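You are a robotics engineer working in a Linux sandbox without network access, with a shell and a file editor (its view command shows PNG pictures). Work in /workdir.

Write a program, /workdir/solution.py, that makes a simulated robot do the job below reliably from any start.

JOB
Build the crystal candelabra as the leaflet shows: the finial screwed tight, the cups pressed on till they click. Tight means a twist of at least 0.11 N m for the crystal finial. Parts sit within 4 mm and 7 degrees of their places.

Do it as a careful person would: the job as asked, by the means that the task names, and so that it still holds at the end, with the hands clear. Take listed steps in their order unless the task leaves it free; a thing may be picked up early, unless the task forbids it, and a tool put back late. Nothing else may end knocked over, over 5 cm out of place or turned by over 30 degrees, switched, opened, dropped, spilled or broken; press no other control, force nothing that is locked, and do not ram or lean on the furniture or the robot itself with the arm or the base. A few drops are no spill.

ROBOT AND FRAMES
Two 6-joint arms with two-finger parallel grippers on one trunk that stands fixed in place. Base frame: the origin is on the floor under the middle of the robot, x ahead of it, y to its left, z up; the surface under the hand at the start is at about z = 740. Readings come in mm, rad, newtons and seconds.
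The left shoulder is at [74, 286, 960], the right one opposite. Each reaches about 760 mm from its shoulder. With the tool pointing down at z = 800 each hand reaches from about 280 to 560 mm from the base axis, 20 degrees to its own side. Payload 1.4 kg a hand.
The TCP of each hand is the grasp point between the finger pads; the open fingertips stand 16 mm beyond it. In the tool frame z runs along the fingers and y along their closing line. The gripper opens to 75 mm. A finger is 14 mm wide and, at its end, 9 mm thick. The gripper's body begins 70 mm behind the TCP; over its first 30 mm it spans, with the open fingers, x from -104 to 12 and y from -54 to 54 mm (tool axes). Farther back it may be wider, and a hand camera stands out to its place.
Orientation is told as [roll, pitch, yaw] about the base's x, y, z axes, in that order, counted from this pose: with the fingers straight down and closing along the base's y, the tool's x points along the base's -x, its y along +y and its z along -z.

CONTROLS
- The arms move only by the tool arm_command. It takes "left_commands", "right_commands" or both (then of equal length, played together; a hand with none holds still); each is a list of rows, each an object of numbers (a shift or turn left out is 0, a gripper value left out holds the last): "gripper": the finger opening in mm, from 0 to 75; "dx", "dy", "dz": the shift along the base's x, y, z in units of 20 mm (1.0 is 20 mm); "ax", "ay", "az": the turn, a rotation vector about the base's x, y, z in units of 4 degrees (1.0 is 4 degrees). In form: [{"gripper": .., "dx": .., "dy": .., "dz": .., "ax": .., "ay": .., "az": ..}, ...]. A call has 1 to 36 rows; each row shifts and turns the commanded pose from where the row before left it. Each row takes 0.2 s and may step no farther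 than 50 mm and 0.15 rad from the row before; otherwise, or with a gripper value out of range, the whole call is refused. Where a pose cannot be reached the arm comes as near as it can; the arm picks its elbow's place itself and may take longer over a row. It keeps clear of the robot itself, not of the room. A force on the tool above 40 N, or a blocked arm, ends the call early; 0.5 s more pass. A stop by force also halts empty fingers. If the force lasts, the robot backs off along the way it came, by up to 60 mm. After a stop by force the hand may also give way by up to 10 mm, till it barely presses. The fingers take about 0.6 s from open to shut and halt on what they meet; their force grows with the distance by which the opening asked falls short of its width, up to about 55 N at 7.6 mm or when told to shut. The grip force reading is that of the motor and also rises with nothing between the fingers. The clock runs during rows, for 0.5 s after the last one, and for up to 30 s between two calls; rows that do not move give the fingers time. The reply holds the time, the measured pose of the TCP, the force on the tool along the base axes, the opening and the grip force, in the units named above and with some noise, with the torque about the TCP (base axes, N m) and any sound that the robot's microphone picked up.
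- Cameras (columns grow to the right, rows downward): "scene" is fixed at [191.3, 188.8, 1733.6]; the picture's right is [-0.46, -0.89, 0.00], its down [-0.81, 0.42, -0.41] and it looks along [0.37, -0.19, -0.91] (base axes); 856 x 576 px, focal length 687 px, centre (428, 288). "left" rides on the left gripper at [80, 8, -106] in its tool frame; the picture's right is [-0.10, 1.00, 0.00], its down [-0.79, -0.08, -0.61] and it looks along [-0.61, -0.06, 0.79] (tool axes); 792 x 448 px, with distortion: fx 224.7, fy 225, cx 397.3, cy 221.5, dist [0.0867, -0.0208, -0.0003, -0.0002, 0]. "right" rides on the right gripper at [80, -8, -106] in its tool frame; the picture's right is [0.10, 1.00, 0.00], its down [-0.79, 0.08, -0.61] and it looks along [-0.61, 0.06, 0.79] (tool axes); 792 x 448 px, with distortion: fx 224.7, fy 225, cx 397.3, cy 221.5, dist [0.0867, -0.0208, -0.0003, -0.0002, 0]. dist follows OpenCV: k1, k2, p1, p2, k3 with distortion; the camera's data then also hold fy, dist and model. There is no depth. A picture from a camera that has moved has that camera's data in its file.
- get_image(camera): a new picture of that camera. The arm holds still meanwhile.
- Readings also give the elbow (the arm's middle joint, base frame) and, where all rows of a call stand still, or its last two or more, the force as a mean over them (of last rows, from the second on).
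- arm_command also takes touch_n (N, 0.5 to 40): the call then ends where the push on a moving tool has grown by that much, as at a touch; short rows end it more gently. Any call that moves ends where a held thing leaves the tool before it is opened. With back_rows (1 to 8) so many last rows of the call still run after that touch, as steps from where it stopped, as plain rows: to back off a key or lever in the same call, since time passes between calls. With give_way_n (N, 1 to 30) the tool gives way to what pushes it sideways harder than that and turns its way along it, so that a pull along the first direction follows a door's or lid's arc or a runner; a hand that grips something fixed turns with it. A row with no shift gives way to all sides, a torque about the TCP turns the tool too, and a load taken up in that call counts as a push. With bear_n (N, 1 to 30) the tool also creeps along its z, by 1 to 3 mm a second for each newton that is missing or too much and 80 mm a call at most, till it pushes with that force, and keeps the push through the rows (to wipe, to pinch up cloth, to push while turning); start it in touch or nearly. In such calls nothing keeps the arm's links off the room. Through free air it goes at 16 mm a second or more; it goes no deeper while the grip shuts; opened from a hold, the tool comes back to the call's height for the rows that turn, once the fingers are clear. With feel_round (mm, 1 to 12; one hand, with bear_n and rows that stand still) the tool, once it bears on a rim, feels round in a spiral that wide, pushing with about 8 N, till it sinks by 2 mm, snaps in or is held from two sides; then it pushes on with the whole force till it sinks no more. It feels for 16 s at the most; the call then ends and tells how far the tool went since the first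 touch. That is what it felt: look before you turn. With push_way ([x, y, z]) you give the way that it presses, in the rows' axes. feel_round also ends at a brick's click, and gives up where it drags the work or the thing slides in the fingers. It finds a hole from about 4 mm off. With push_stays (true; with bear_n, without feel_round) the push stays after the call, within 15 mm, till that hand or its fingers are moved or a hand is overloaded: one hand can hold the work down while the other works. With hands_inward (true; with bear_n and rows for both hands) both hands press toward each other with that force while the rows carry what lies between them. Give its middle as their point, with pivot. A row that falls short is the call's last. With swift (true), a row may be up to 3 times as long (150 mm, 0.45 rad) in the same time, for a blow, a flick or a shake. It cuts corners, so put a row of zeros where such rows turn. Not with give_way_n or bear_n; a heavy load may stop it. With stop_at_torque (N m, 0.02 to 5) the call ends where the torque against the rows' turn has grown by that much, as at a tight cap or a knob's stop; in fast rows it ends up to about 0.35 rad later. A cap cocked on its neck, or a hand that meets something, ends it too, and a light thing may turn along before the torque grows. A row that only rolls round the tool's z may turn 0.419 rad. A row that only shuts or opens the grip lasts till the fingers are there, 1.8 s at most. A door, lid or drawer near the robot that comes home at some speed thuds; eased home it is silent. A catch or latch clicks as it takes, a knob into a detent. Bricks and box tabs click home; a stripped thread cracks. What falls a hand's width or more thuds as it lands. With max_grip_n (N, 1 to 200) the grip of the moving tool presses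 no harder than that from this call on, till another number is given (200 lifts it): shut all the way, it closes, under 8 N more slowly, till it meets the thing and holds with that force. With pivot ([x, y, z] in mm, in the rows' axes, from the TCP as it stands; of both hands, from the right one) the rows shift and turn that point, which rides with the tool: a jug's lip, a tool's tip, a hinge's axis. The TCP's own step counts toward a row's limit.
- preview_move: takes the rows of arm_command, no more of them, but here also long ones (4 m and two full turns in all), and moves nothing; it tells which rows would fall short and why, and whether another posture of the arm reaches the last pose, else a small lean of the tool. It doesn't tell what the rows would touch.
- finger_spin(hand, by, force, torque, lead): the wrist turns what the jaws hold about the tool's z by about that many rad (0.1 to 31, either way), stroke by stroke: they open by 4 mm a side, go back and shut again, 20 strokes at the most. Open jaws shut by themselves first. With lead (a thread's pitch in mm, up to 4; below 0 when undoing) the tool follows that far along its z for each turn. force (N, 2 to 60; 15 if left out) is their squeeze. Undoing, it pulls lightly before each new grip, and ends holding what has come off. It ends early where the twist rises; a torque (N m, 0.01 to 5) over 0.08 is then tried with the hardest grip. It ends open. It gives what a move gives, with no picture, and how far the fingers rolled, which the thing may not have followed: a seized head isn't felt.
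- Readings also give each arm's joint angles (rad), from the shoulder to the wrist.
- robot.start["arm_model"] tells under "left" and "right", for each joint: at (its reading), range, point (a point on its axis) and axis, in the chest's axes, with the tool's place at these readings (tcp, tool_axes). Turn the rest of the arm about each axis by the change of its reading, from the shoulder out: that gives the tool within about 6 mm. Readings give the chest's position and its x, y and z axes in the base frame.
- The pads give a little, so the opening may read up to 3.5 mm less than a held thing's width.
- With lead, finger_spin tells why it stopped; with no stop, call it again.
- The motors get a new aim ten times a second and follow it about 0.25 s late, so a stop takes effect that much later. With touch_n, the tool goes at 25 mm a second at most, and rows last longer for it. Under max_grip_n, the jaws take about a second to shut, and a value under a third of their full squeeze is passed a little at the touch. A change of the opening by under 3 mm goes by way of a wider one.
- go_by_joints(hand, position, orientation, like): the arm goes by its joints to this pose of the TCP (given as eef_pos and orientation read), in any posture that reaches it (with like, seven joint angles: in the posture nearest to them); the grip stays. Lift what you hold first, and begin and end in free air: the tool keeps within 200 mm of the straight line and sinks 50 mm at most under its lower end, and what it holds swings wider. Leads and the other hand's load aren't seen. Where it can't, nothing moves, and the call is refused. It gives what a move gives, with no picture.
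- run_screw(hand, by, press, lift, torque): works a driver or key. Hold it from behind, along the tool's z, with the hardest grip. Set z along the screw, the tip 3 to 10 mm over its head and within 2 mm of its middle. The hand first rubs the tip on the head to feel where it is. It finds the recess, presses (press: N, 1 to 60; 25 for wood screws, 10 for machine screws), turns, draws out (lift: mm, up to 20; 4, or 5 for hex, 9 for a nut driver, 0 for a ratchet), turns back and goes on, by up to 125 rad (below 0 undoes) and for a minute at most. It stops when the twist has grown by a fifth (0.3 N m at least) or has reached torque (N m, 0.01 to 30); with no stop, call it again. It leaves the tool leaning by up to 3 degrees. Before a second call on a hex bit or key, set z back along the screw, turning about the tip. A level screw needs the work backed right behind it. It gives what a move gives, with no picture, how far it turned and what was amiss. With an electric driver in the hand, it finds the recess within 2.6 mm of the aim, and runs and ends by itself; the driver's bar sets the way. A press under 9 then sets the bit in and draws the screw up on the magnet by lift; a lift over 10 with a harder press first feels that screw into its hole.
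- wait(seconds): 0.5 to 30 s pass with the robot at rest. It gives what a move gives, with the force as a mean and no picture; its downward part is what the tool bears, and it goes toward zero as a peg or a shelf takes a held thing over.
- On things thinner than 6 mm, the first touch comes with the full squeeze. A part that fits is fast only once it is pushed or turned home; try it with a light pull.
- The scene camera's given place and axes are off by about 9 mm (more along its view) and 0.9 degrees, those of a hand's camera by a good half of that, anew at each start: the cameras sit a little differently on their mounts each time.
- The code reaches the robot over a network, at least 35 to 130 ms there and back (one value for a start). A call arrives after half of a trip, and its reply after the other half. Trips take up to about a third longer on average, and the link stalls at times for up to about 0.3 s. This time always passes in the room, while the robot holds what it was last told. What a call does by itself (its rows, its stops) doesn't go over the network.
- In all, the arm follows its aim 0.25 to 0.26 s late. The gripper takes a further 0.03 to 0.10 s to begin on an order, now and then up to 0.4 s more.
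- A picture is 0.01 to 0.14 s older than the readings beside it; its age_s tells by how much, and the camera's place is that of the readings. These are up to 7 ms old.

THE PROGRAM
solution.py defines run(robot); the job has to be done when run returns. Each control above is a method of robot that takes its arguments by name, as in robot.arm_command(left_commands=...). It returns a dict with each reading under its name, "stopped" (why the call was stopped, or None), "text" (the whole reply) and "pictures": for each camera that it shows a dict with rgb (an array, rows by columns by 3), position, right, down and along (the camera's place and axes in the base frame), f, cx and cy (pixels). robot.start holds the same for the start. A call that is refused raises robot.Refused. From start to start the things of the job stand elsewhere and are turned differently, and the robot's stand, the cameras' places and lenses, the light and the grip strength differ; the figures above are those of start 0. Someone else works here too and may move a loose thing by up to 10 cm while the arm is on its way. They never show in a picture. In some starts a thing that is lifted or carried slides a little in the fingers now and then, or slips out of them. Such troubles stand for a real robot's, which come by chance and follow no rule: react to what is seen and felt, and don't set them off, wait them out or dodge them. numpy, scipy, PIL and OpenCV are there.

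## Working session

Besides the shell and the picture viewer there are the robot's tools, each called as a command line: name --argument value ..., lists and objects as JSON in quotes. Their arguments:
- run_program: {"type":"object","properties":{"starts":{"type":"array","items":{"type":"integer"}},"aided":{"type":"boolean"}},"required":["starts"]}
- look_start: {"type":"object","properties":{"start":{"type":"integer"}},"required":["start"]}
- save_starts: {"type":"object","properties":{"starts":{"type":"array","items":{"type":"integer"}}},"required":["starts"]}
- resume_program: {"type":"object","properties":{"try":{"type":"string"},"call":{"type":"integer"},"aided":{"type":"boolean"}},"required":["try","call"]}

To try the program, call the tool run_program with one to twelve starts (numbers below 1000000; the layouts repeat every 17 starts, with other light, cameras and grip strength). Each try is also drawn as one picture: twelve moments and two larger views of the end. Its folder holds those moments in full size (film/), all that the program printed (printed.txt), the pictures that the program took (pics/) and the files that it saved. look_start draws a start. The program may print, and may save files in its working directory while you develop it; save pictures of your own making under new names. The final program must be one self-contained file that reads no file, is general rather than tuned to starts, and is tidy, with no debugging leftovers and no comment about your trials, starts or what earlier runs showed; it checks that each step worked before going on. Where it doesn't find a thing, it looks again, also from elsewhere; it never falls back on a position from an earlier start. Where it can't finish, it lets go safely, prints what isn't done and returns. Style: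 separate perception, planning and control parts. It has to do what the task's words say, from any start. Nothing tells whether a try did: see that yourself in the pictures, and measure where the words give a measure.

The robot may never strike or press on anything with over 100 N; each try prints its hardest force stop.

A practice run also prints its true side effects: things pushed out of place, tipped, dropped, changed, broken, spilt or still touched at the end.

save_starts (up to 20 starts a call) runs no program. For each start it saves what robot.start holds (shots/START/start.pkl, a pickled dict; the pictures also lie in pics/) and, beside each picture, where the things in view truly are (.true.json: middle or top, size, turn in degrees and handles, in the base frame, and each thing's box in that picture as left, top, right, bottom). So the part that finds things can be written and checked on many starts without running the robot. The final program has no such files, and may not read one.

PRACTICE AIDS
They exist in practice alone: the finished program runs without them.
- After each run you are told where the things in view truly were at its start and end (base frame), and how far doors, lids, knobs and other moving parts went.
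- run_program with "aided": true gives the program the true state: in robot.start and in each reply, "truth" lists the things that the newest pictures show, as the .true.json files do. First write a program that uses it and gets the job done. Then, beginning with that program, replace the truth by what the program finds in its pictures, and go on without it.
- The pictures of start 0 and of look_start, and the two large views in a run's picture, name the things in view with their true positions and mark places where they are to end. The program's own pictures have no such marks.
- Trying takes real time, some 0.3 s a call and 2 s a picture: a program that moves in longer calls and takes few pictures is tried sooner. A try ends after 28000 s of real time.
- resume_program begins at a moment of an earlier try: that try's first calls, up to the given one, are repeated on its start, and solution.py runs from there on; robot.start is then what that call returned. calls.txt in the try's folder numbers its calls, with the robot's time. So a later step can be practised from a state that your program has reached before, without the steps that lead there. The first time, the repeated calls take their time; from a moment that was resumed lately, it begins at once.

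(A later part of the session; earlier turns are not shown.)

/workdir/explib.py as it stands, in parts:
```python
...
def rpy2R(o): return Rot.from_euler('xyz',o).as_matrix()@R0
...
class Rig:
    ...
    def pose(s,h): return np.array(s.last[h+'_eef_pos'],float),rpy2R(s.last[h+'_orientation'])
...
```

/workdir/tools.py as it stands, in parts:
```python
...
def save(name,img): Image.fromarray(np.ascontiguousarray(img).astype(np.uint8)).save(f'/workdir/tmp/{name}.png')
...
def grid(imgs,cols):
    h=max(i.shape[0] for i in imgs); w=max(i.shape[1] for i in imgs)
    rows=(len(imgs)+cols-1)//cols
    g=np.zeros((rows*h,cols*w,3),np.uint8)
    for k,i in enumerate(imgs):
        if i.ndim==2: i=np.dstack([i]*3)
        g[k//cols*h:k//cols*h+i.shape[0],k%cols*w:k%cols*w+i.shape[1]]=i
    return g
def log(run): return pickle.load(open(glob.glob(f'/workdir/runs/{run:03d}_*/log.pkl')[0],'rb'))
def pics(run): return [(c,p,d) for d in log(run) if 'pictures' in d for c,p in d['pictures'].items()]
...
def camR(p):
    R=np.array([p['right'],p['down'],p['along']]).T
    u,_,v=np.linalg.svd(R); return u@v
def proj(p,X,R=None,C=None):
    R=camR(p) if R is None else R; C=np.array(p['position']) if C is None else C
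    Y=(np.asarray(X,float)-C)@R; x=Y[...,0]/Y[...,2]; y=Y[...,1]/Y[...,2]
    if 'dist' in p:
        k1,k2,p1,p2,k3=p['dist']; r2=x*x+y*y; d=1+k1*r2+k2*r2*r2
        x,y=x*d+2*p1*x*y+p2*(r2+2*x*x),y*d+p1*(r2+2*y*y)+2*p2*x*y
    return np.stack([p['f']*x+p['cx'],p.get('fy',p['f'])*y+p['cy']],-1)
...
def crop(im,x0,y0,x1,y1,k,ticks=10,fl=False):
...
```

View /workdir/tmp/a.png

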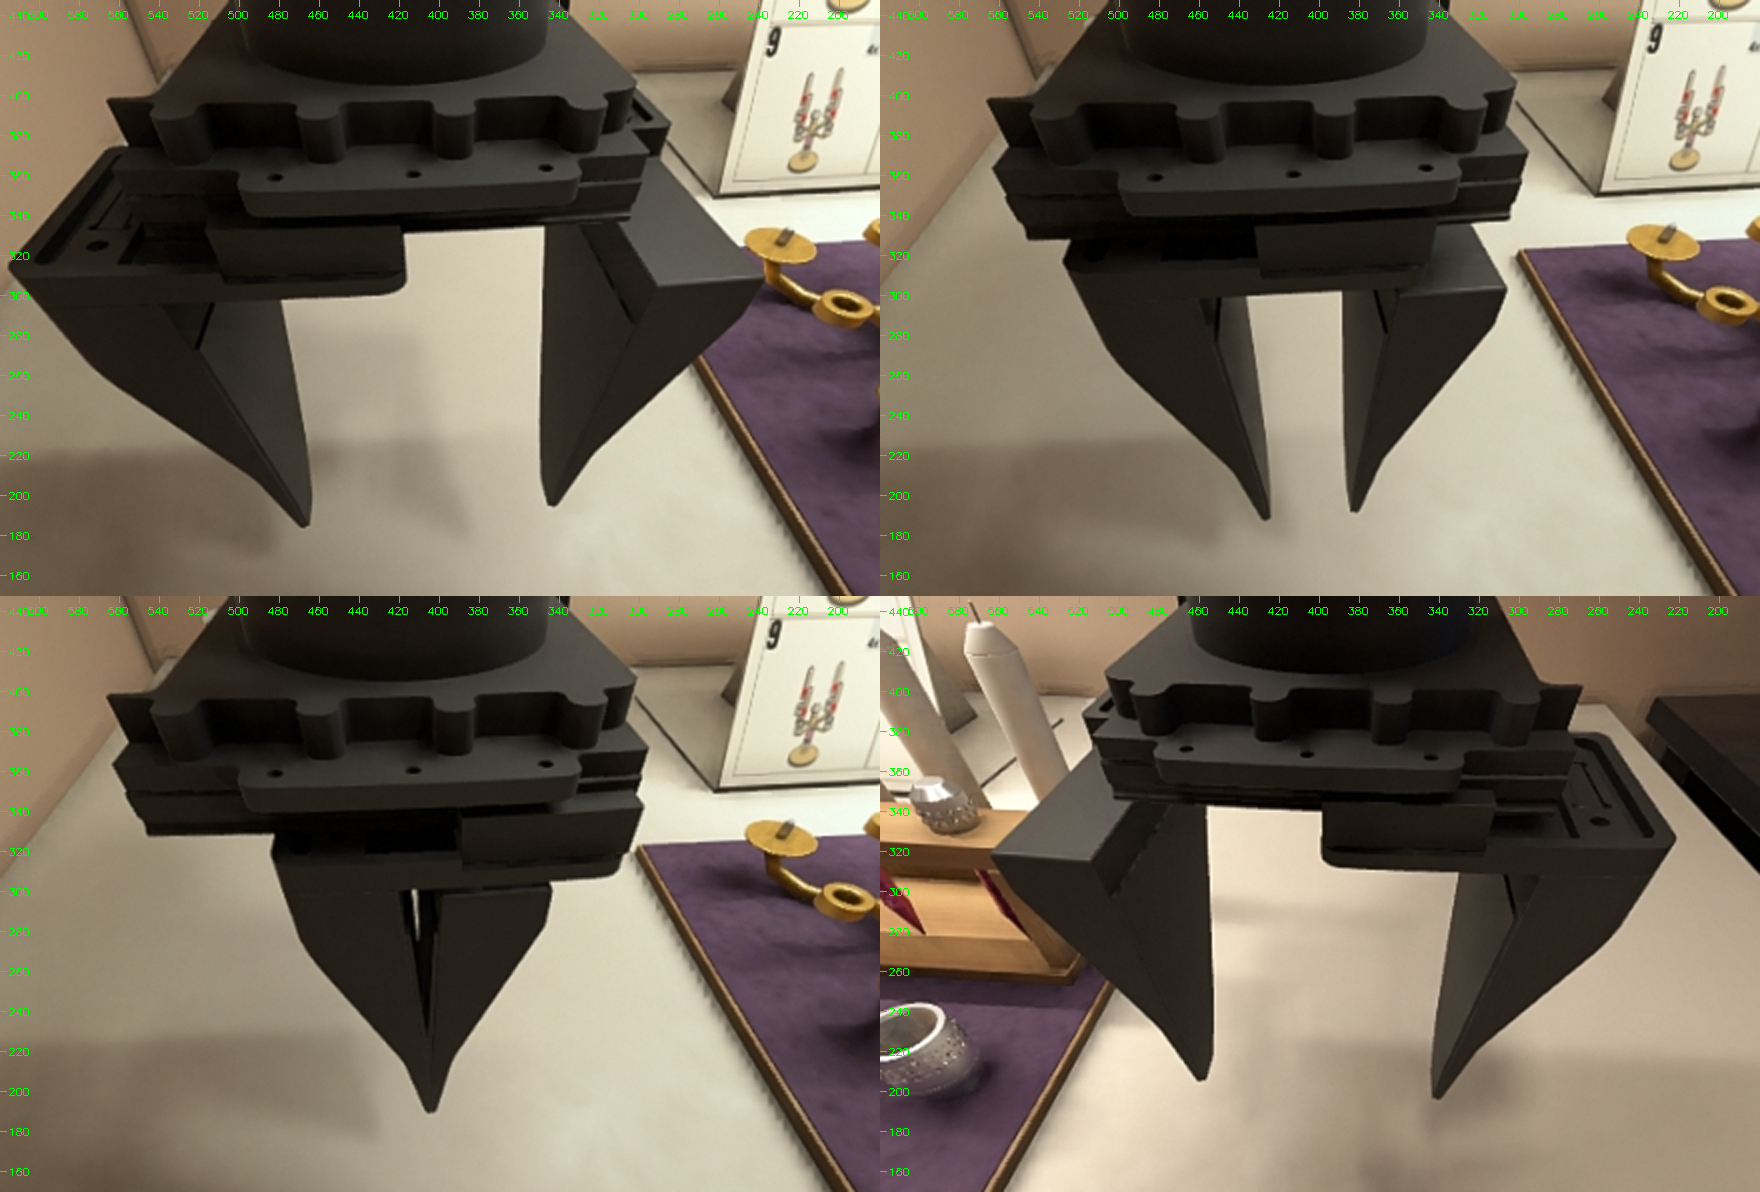

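View /workdir/tmp/b.png

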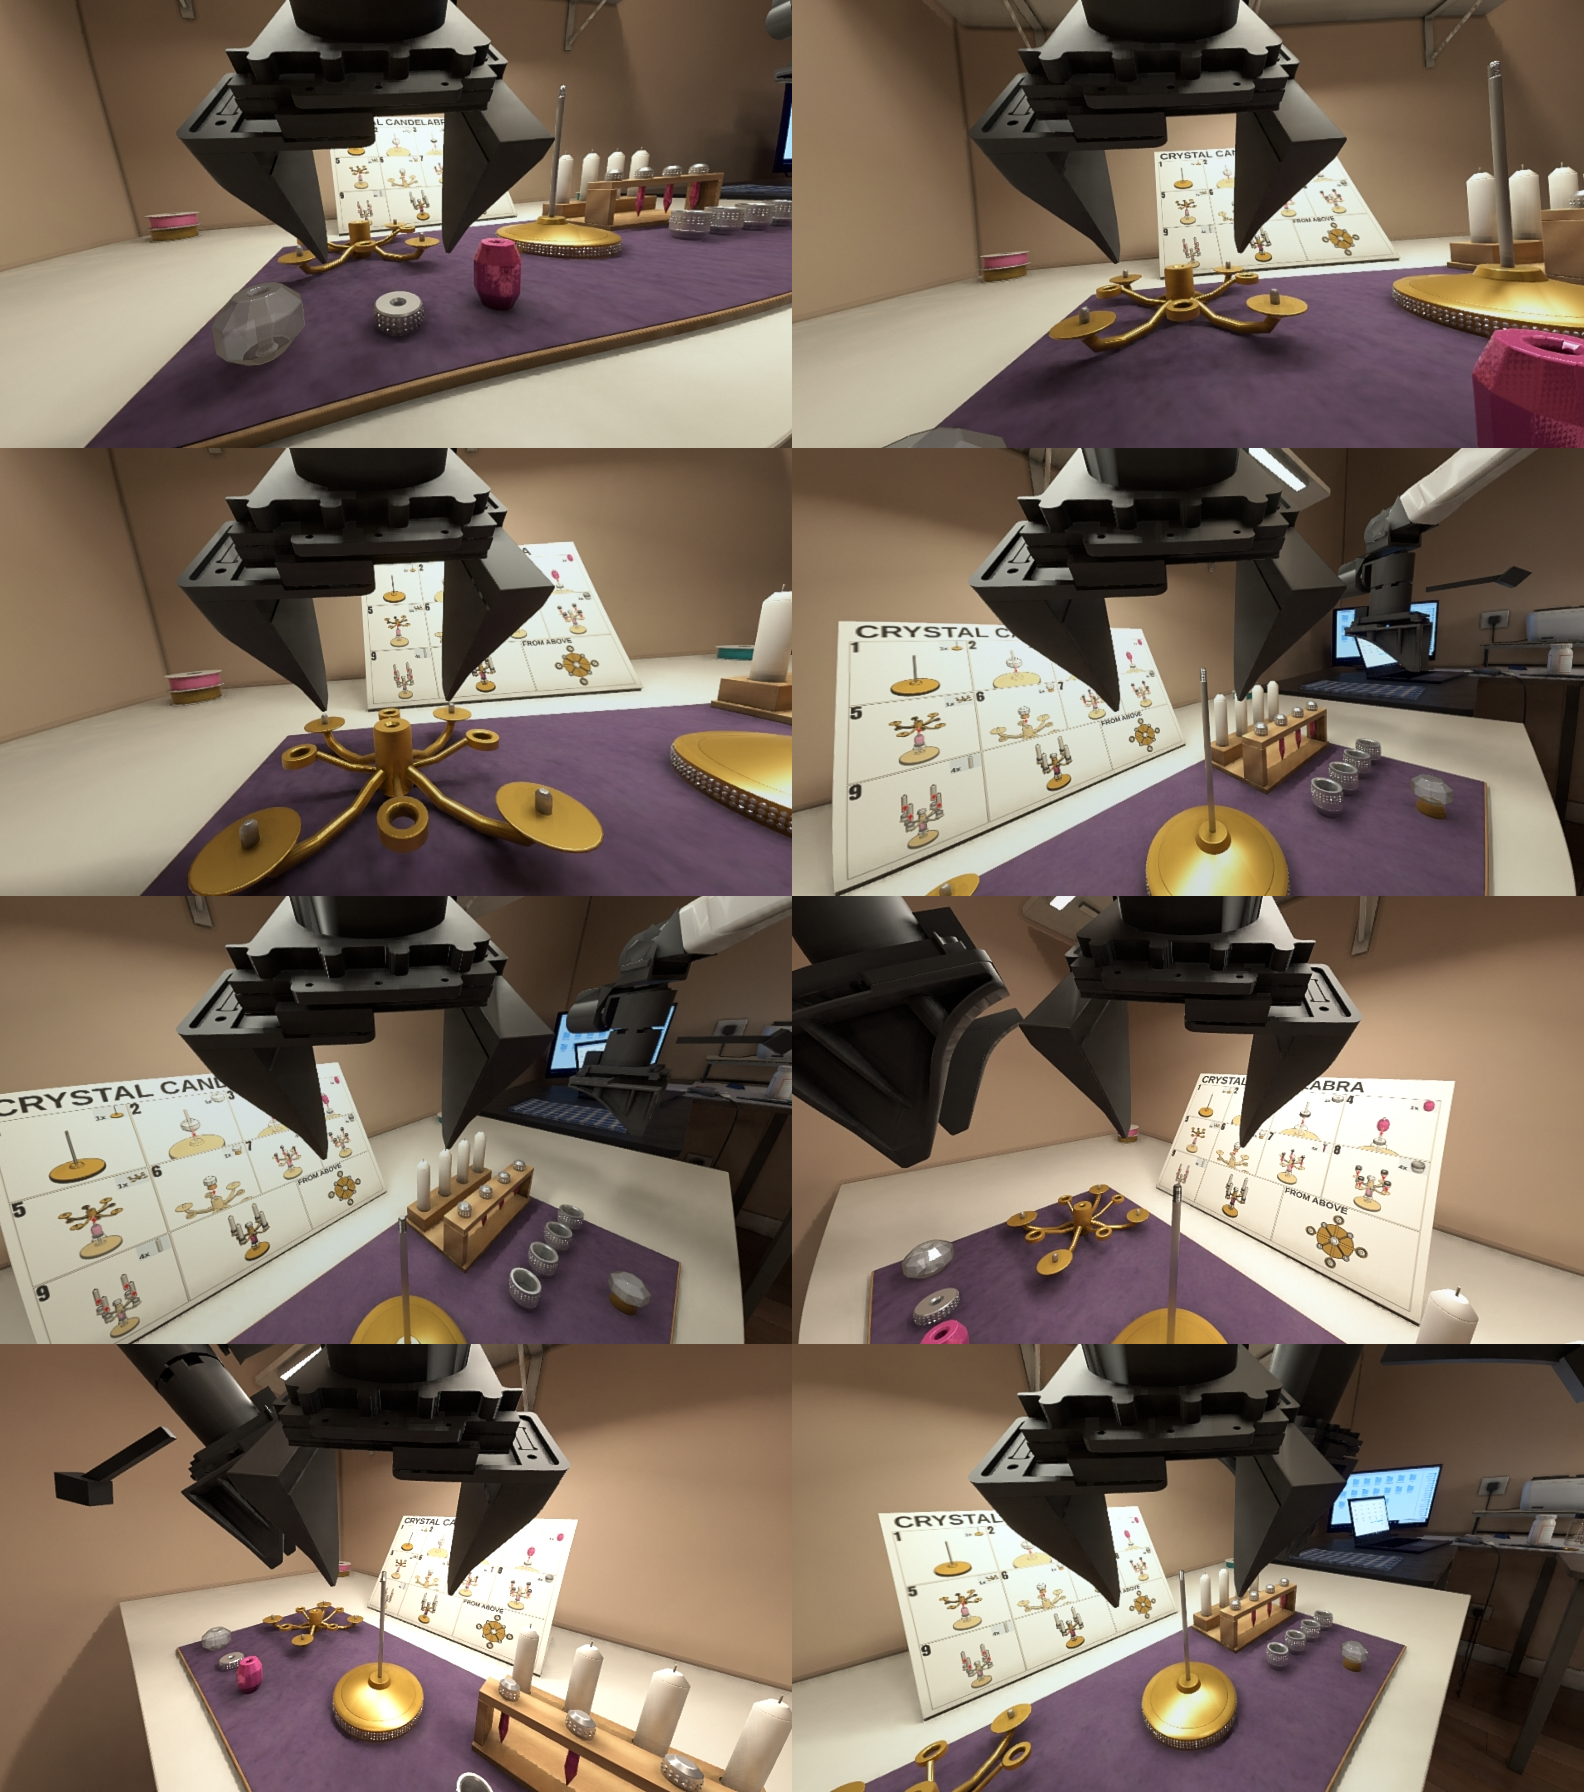

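```bash
cd /workdir
python3 -c "
from tools import *; from kin import *
P=pics(5)
from scipy.ndimage import map_coordinates
for h,(ia,ib) in (('left',(3,5)),('right',(7,9))):
    res={}
    pa=P[ia][1]; 
    L=log(5); k=[i for i,d in enumerate(L) if d.get('tag')=='grip' and h in d['pictures']]
    ws=[L[i-1][h+'_width'] for i in k]; Rt=rpy2R(L[k[0]-1][h+'_orientation']); Rc=Rt.T@camR(pa); C=(pa['position']-L[k[0]-1][h+'_eef_pos'])@Rt
    print(h,ws,C,Rc)
    # epipolar planes contain tool y: param by angle phi in x-z, and slope s=dy/rho
    for phi in np.radians([30,31,32,33,34,35,36,38,40,42,45,48,51,54,57,60]):
        d=np.array([-np.sin(phi),0,np.cos(phi)]); s=np.linspace(-1.1,1.1,4401)
        X=d+s[:,None]*np.array([0,1,0]); uv=proj(pa,X,Rc,np.zeros(3)); E=[]
        for i in (ia,ib):
            g=map_coordinates(P[i][1]['rgb'].max(2).astype(float),[uv[:,1],uv[:,0]],order=1); m=g<(100 if h=='left' else 110)
            c=np.argmin(abs(s+C[1]/135)); e=np.nonzero(m[1:]!=m[:-1])[0]; l=e[e<c][::-1][:2]; r=e[e>c][:2]
            E.append(s[np.r_[l[::-1],r]] if len(l)==2 and len(r)==2 else None)
        if E[0] is None or E[1] is None: continue
        rho=(ws[0]-ws[2])/2/abs(E[0]-E[1]); Y=C+rho[:,None]*(d+E[0][:,None]*np.array([0,1,0])); Y[:,1]-=np.array([-1,-1,1,1])*ws[0]/2
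        print(round(np.degrees(phi)),*np.round(Y,1))
"
```

```text
left [75.0, 49.9, 25.0, 0.1] [  79.29    8.   -105.65] [[-0.1  -0.79 -0.61]
 [ 1.   -0.08 -0.06]
 [-0.   -0.61  0.79]]
30 [ 8.3  2.8 17.4] [ 7.4  5.2 18.8] [ 7.7  5.7 18.4] [ 7.7  8.4 18.4]
31 [ 8.   1.7 13.1] [ 4.4  5.2 18.9] [ 4.4  5.6 18.9] [ 7.8  9.3 13.4]
32 [8.1 0.9 8.3] [ 1.4  5.1 19.1] [ 0.9  5.7 19.8] [ 7.7 10.2  9. ]
33 [8.  0.1 4.1] [-1.3  5.3 18.4] [-2.   5.7 19.5] [ 8.  10.9  4.1]
34 [ 8.1 -0.6 -0.2] [-3.9  5.1 17.7] [-4.4  5.7 18.5] [ 7.8 11.8  0.4]
35 [ 8.3 -1.2 -4.3] [-6.1  4.9 16.3] [-7.1  5.9 17.7] [ 8.1 12.3 -4. ]
36 [ 8.5 -1.9 -8.2] [-7.9  4.9 14.4] [-8.4  5.7 15.1] [ 8.6 12.9 -8.4]
38 [  8.8  -4.4 -15.5] [-11.3   4.9  10.2] [-12.3   5.6  11.6] [  8.5  15.6 -15.1]
40 [  8.6  -7.1 -21.5] [-14.1   5.    5.7] [-15.5   5.7   7.3] [  8.3  18.3 -21.1]
42 [  8.9  -9.5 -27.4] [-18.3   4.6   2.7] [-18.5   5.8   3. ] [  8.3  20.6 -26.8]
45 [  8.7 -12.9 -35.1] [-23.5   4.3  -2.9] [-24.1   6.2  -2.3] [  8.3  23.9 -34.7]
51 [ 11.6 -17.  -50.8] [-32.7   3.7 -15. ] [-34.3   6.8 -13.6] [  7.3  29.3 -47.4]
54 [ 25.1 -10.2 -66.3] [-38.    3.5 -20.5] [-39.    7.2 -19.7] [  6.5  30.1 -52.8]
57 [  7.2 -18.8 -58.9] [-42.3   3.3 -26.7] [-43.7   7.4 -25.8] [  6.5  30.1 -58.4]
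right [75.1, 50.2, 25.2, 0.0] [  80.37   -7.86 -106.84] [[ 0.1  -0.79 -0.61]
 [ 1.    0.08  0.06]
 [-0.   -0.61  0.79]]
33 [ 1.6 -0.5 14.5] [-1.5  2.7 19.2] [-2.   2.8 20. ] [ 1.4  5.6 14.8]
34 [ 0.9 -1.4 11. ] [-4.7  2.6 19.3] [-4.7  2.7 19.3] [ 0.9  6.7 11. ]
35 [ 1.1 -2.2  6.4] [-7.7  2.7 18.9] [-7.7  2.6 18.9] [1.3 7.3 6.1]
36 [ 1.5 -2.7  1.7] [-11.3   2.6  19.3] [-11.    2.9  18.9] [0.7 8.3 2.9]
38 [ 1.  -4.2 -5.2] [-15.6   2.5  16. ] [-13.9   2.6  13.8] [ 1.4  9.3 -5.8]
40 [  0.4  -6.3 -11.5] [-18.9   2.4  11.5] [-18.    2.8  10.4] [  2.3  11.3 -13.8]
42 [  0.3  -8.9 -17.9] [-22.1   2.6   6.9] [-21.4   2.8   6.2] [  2.   14.3 -19.8]
45 [  0.4 -12.5 -26.8] [-28.5   2.1   2.1] [-27.2   3.3   0.7] [ 21.2   8.5 -47.6]
48 [  0.1 -15.9 -34.6] [-32.7   1.9  -5. ] [-31.7   3.6  -6. ] [ 22.4  10.4 -54.7]
51 [  0.2 -18.9 -42. ] [-37.5   1.9 -11.4] [-38.2   4.3 -10.8] [ 21.3  13.3 -59. ]
54 [ -0.7 -21.1 -47.9] [-44.2   1.4 -16.3] [-42.3   4.3 -17.7] [  6.   28.4 -52.8]
60 [-839.1 -731.6  424. ] [ -1.6 -21.8 -59.5] [ 27.9 -40.2 -76.6] [ 26.8 -25.1 -75.9]
```

```bash
mkdir -p /workdir/src; cd /workdir/src; cat > 10_geometry.py <<'EOF'
"""Builds the crystal candelabra: ball, spacer, barrel, crown, finial, drops, cups, candles.

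Perception fits the outlines of the kit's shapes to the pictures of the two hand cameras.
That locates the cameras, the parts and whatever a hand holds in one common frame.
Planning picks the hand poses, and control moves the arms there and feels the parts home.
Lengths are in mm, angles in rad unless a name says otherwise, forces in N.
"""
import cv2
import numpy as np
from scipy.optimize import least_squares
from scipy.spatial import ConvexHull
from scipy.spatial.transform import Rotation

# ======================================================================== geometry

UP = np.array([0.0, 0.0, 1.0])
FINGERS_DOWN = np.diag([-1.0, 1.0, -1.0])
DEG = np.pi / 180


def unit(v):
    v = np.asarray(v, float)
    return v / np.maximum(np.linalg.norm(v, axis=-1, keepdims=True), 1e-12)


def turn(rotvec):
    return cv2.Rodrigues(np.asarray(rotvec, float))[0]


def rotvec_of(rotation):
    return Rotation.from_matrix(rotation).as_rotvec()


def pose(position=(0, 0, 0), rotation=None):
    result = np.eye(4)
    result[:3, 3] = position
    if rotation is not None:
        result[:3, :3] = rotation
    return result


def upright(x, y, z, yaw=0.0):
    return pose((x, y, z), turn(UP * yaw))


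def inverse(frame):
    return pose(-frame[:3, 3] @ frame[:3, :3], frame[:3, :3].T)


def place(frame, points):
    return np.asarray(points, float) @ frame[:3, :3].T + frame[:3, 3]


def unplace(frame, points):
    return (np.asarray(points, float) - frame[:3, 3]) @ frame[:3, :3]


def shifted(frame, shift):
    return pose(frame[:3, 3] + shift, frame[:3, :3])


def turned(frame, rotvec, about=None):
    about = frame[:3, 3] if about is None else about
    rotation = turn(rotvec)
    return pose(about + rotation @ (frame[:3, 3] - about), rotation @ frame[:3, :3])


def difference(a, b):
    """Shift and rotation vector that take pose b to pose a."""
    return np.r_[a[:3, 3] - b[:3, 3], rotvec_of(a[:3, :3] @ b[:3, :3].T)]


def stepped(frame, step):
    return shifted(turned(frame, step[3:]), step[:3])


def swing(a, b):
    """The shortest rotation vector from direction a to direction b."""
    axis = np.cross(unit(a), unit(b))
    if np.linalg.norm(axis) < 1e-9 and np.dot(a, b) < 0:
        return np.pi * unit(np.cross(a, (0.6, 0.48, 0.64)))
    return unit(axis) * np.arctan2(np.linalg.norm(axis), unit(a) @ unit(b))


def yaw_of(frame):
    return np.arctan2(frame[1, 0], frame[0, 0])


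def lean_of(frame):
    return np.arccos(np.clip(frame[2, 2], -1, 1))


def wrapped(angle, period=2 * np.pi):
    return (angle + period / 2) % period - period / 2


def heading(angle):
    return np.array([np.cos(angle), np.sin(angle), 0.0])


def spread(start, end, spacing):
    """Fractions along a line at about that spacing, and the points there."""
    count = int(np.clip(np.linalg.norm(end - start) / spacing, 1, 120))
    share = (np.arange(count) + 0.5) / count
    return start + share[:, None] * (end - start)


class Lathe:
    """A solid of revolution. Its profile (radius, height) runs from below round the outside."""

    def __init__(self, profile, colour=None, slack=0.15, creases=(), at=(0, 0, 0), axis=UP,
                 hollow=False):
        self.profile = np.array(profile, float)
        self.colour, self.slack, self.hollow = colour, slack, hollow
        self.crease = np.isin(np.arange(1, len(profile) - 1), creases)
        self.frame = pose(at, turn(swing(UP, axis)))
        self.run = np.diff(self.profile, axis=0)
        self.normal = unit(self.run[:, ::-1] * (1, -1))
        low, high = self.profile[:, 1].min(), self.profile[:, 1].max()
        self.centre = place(self.frame, (0, 0, (low + high) / 2))
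        self.radius = np.hypot(self.profile[:, 0].max(), (high - low) / 2)

    def outline(self, eye, spacing):
        """Points of the visible edges, their tangents, and outward directions (0 at creases)."""
        eye = unplace(self.frame, eye)
        r, z = self.profile.T
        count = int(np.clip(2 * np.pi * r.max() / spacing, 8, 140))
        angle = (np.arange(count) + 0.5) * 2 * np.pi / count
        radial = np.c_[np.cos(angle), np.sin(angle), np.zeros(count)]
        nr, nz = self.normal.T
        level = nr * r[:-1] - nz * (eye[2] - z[:-1])
        facing = nr[:, None] * (radial @ eye) > level[:, None]
        convex = self.run[:-1, 0] * self.run[1:, 1] > self.run[:-1, 1] * self.run[1:, 0]
        rim = (facing[:-1] != facing[1:]) & convex[:, None]
        crease = facing[:-1] & facing[1:] & self.crease[:, None]
        thinned = np.arange(count) % np.maximum(1, r.max() // np.maximum(r[1:-1], 1))[:, None] == 0
        i, k = np.nonzero((rim | crease) & thinned)
        mean = self.normal[i] + self.normal[i + 1]
        points = [radial[k] * r[i + 1, None] + UP * z[i + 1, None]]
        tangents = [np.cross(UP, radial[k])]
        outward = [(radial[k] * mean[:, :1] + UP * mean[:, 1:]) * rim[i, k, None]]
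        away, bearing = np.hypot(eye[0], eye[1]), np.arctan2(eye[1], eye[0])
        for i in np.nonzero((np.abs(level) < nr * away) & (self.run[:, 1] > 0.6 * spacing))[0]:
            for side in (-1, 1):
                out = heading(bearing + side * np.arccos(level[i] / (nr[i] * away)))
                start, end = out * r[i] + UP * z[i], out * r[i + 1] + UP * z[i + 1]
                points.append(spread(start, end, spacing))
                tangents.append(np.tile(unit(end - start), (len(points[-1]), 1)))
                outward.append(np.tile(out, (len(points[-1]), 1)))
        rotation = self.frame[:3, :3].T
        return (place(self.frame, np.vstack(points)), np.vstack(tangents) @ rotation,
                np.vstack(outward) @ rotation)

    def hides(self, eye, points, grow):
        """Which sight lines from the eye to the points pass through the solid."""
        eye = unplace(self.frame, eye)
        ray = unplace(self.frame, points) - eye
        wall = self.run[:, 1] > 0.3
        r, z = self.profile[:-1][wall].T[:, :, None]
        dr, dz = self.run[wall].T[:, :, None]
        rise = np.where(np.abs(ray[:, 2]) < 1e-6, 1e-6, ray[:, 2])
        inset = min(grow, 0) * np.minimum(dz, 1) / 2
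        a, b = (z - inset - eye[2]) / rise, (z + dz + inset - eye[2]) / rise
        first, last = np.maximum(np.minimum(a, b), 0), np.minimum(np.maximum(a, b), 1)
        slope = dr / dz
        r0 = r + slope * (eye[2] - z) + grow * np.hypot(1, slope)
        r1 = slope * rise
        square = ray[:, 0] ** 2 + ray[:, 1] ** 2 - r1 ** 2
        linear = ray[:, :2] @ eye[:2] - r0 * r1
        nearest = np.clip(-linear / np.maximum(square, 1e-9), first, last)
        inside = np.zeros(first.shape, bool)
        for t in (first, last, nearest):
            inside |= (np.hypot(eye[0] + t * ray[:, 0], eye[1] + t * ray[:, 1]) < r0 + t * r1)
        return (inside & (first < last)).any(axis=0)

    def skin(self, count=10):
        """Points spread over the surface."""
        ring = np.array([heading(2 * np.pi * k / count) for k in range(count)])
        steps = np.vstack([spread(a, b, 6.0) for a, b in zip(self.profile, self.profile[1:])])
        points = steps[:, None, :1] * ring + steps[:, None, 1:] * UP
        return place(self.frame, points.reshape(-1, 3))


class Hull:
    """A convex solid. Edges lists the pairs of corners to look for; all rims if left out."""

    hollow = False

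    def __init__(self, corners, colour=None, slack=0.15, edges=None):
        self.corners = np.array(corners, float)
        self.colour, self.slack = colour, slack
        hull = ConvexHull(self.corners)
        self.planes = hull.equations
        self.edges = [(*np.delete(face, k), i, j)
                      for i, face in enumerate(hull.simplices)
                      for k, j in enumerate(hull.neighbors[i])
                      if i < j and self.planes[i, :3] @ self.planes[j, :3] < 0.9999]
        if edges is not None:
            wanted = [set(edge) for edge in edges]
            self.edges = [edge for edge in self.edges if set(edge[:2]) in wanted]
        self.centre = self.corners.mean(axis=0)
        self.radius = np.linalg.norm(self.corners - self.centre, axis=1).max()

    def outline(self, eye, spacing):
        facing = self.planes @ np.r_[eye, 1] > 0
        points, tangents, outward = ([np.zeros((0, 3))] for _ in range(3))
        for a, b, i, j in self.edges:
            if facing[i] != facing[j]:
                start, end = self.corners[a], self.corners[b]
                points.append(spread(start, end, spacing))
                tangents.append(np.tile(unit(end - start), (len(points[-1]), 1)))
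                mean = self.planes[i, :3] + self.planes[j, :3]
                outward.append(np.tile(mean, (len(points[-1]), 1)))
        return np.vstack(points), np.vstack(tangents), np.vstack(outward)

    def hides(self, eye, points, grow):
        gap = (self.planes @ np.r_[eye, 1] - grow)[:, None]
        closing = self.planes[:, :3] @ (eye - points).T
        t = gap / np.where(np.abs(closing) < 1e-9, 1e-9, closing)
        entry = np.where(closing >= 0, t, 0).max(axis=0)
        return np.maximum(entry, 0) < np.minimum(np.where(closing < 0, t, 1).min(axis=0), 1)

    def skin(self):
        return np.vstack([spread(a, b, 12.0) for a in self.corners for b in self.corners
                          if tuple(a) < tuple(b)])


def block(x, y, z, colour=None, slack=0.15, edges=None):
    return Hull([(a, b, c) for c in z for b in y for a in x], colour, slack, edges)


def tube(start, end, radius, colour=None, slack=0.3):
    run = np.subtract(end, start)
    return Lathe([(radius, 0), (radius, np.linalg.norm(run))], colour, slack, at=start, axis=run)


class Body:
    """A rigid thing made of solids. Its pose is kept relative to the body that bears it."""

    def __init__(self, name, solids=(), world=None, parent=None):
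        self.name, self.solids, self.parent = name, list(solids), parent
        self.world = np.eye(4) if world is None else world

    @property
    def world(self):
        return self.local if self.parent is None else self.parent.world @ self.local

    @world.setter
    def world(self, frame):
        self.local = frame if self.parent is None else inverse(self.parent.world) @ frame

    @property
    def position(self):
        return self.world[:3, 3]

    def rest_on(self, parent, local=None):
        world = self.world
        self.parent = parent
        self.world = world if local is None else parent.world @ local

    def lineage(self):
        return [self] + (self.parent.lineage() if self.parent else [])


EOF
cd /workdir; python3 -c "
from tools import *
P=pics(5)
save('a',grid([crop(P[13][1]['rgb'],380,0,560,100,5,20,True),crop(P[21][1]['rgb'],300,100,500,240,4,20,True),crop(P[15][1]['rgb'],270,90,550,200,3,20,True),crop(P[27][1]['rgb'],300,100,500,220,4,20,True),crop(P[25][1]['rgb'],220,60,400,180,5,20,True),crop(P[15][1]['rgb'],0,100,200,230,4,20,True)],2))
"
```

```text
(no output)
```

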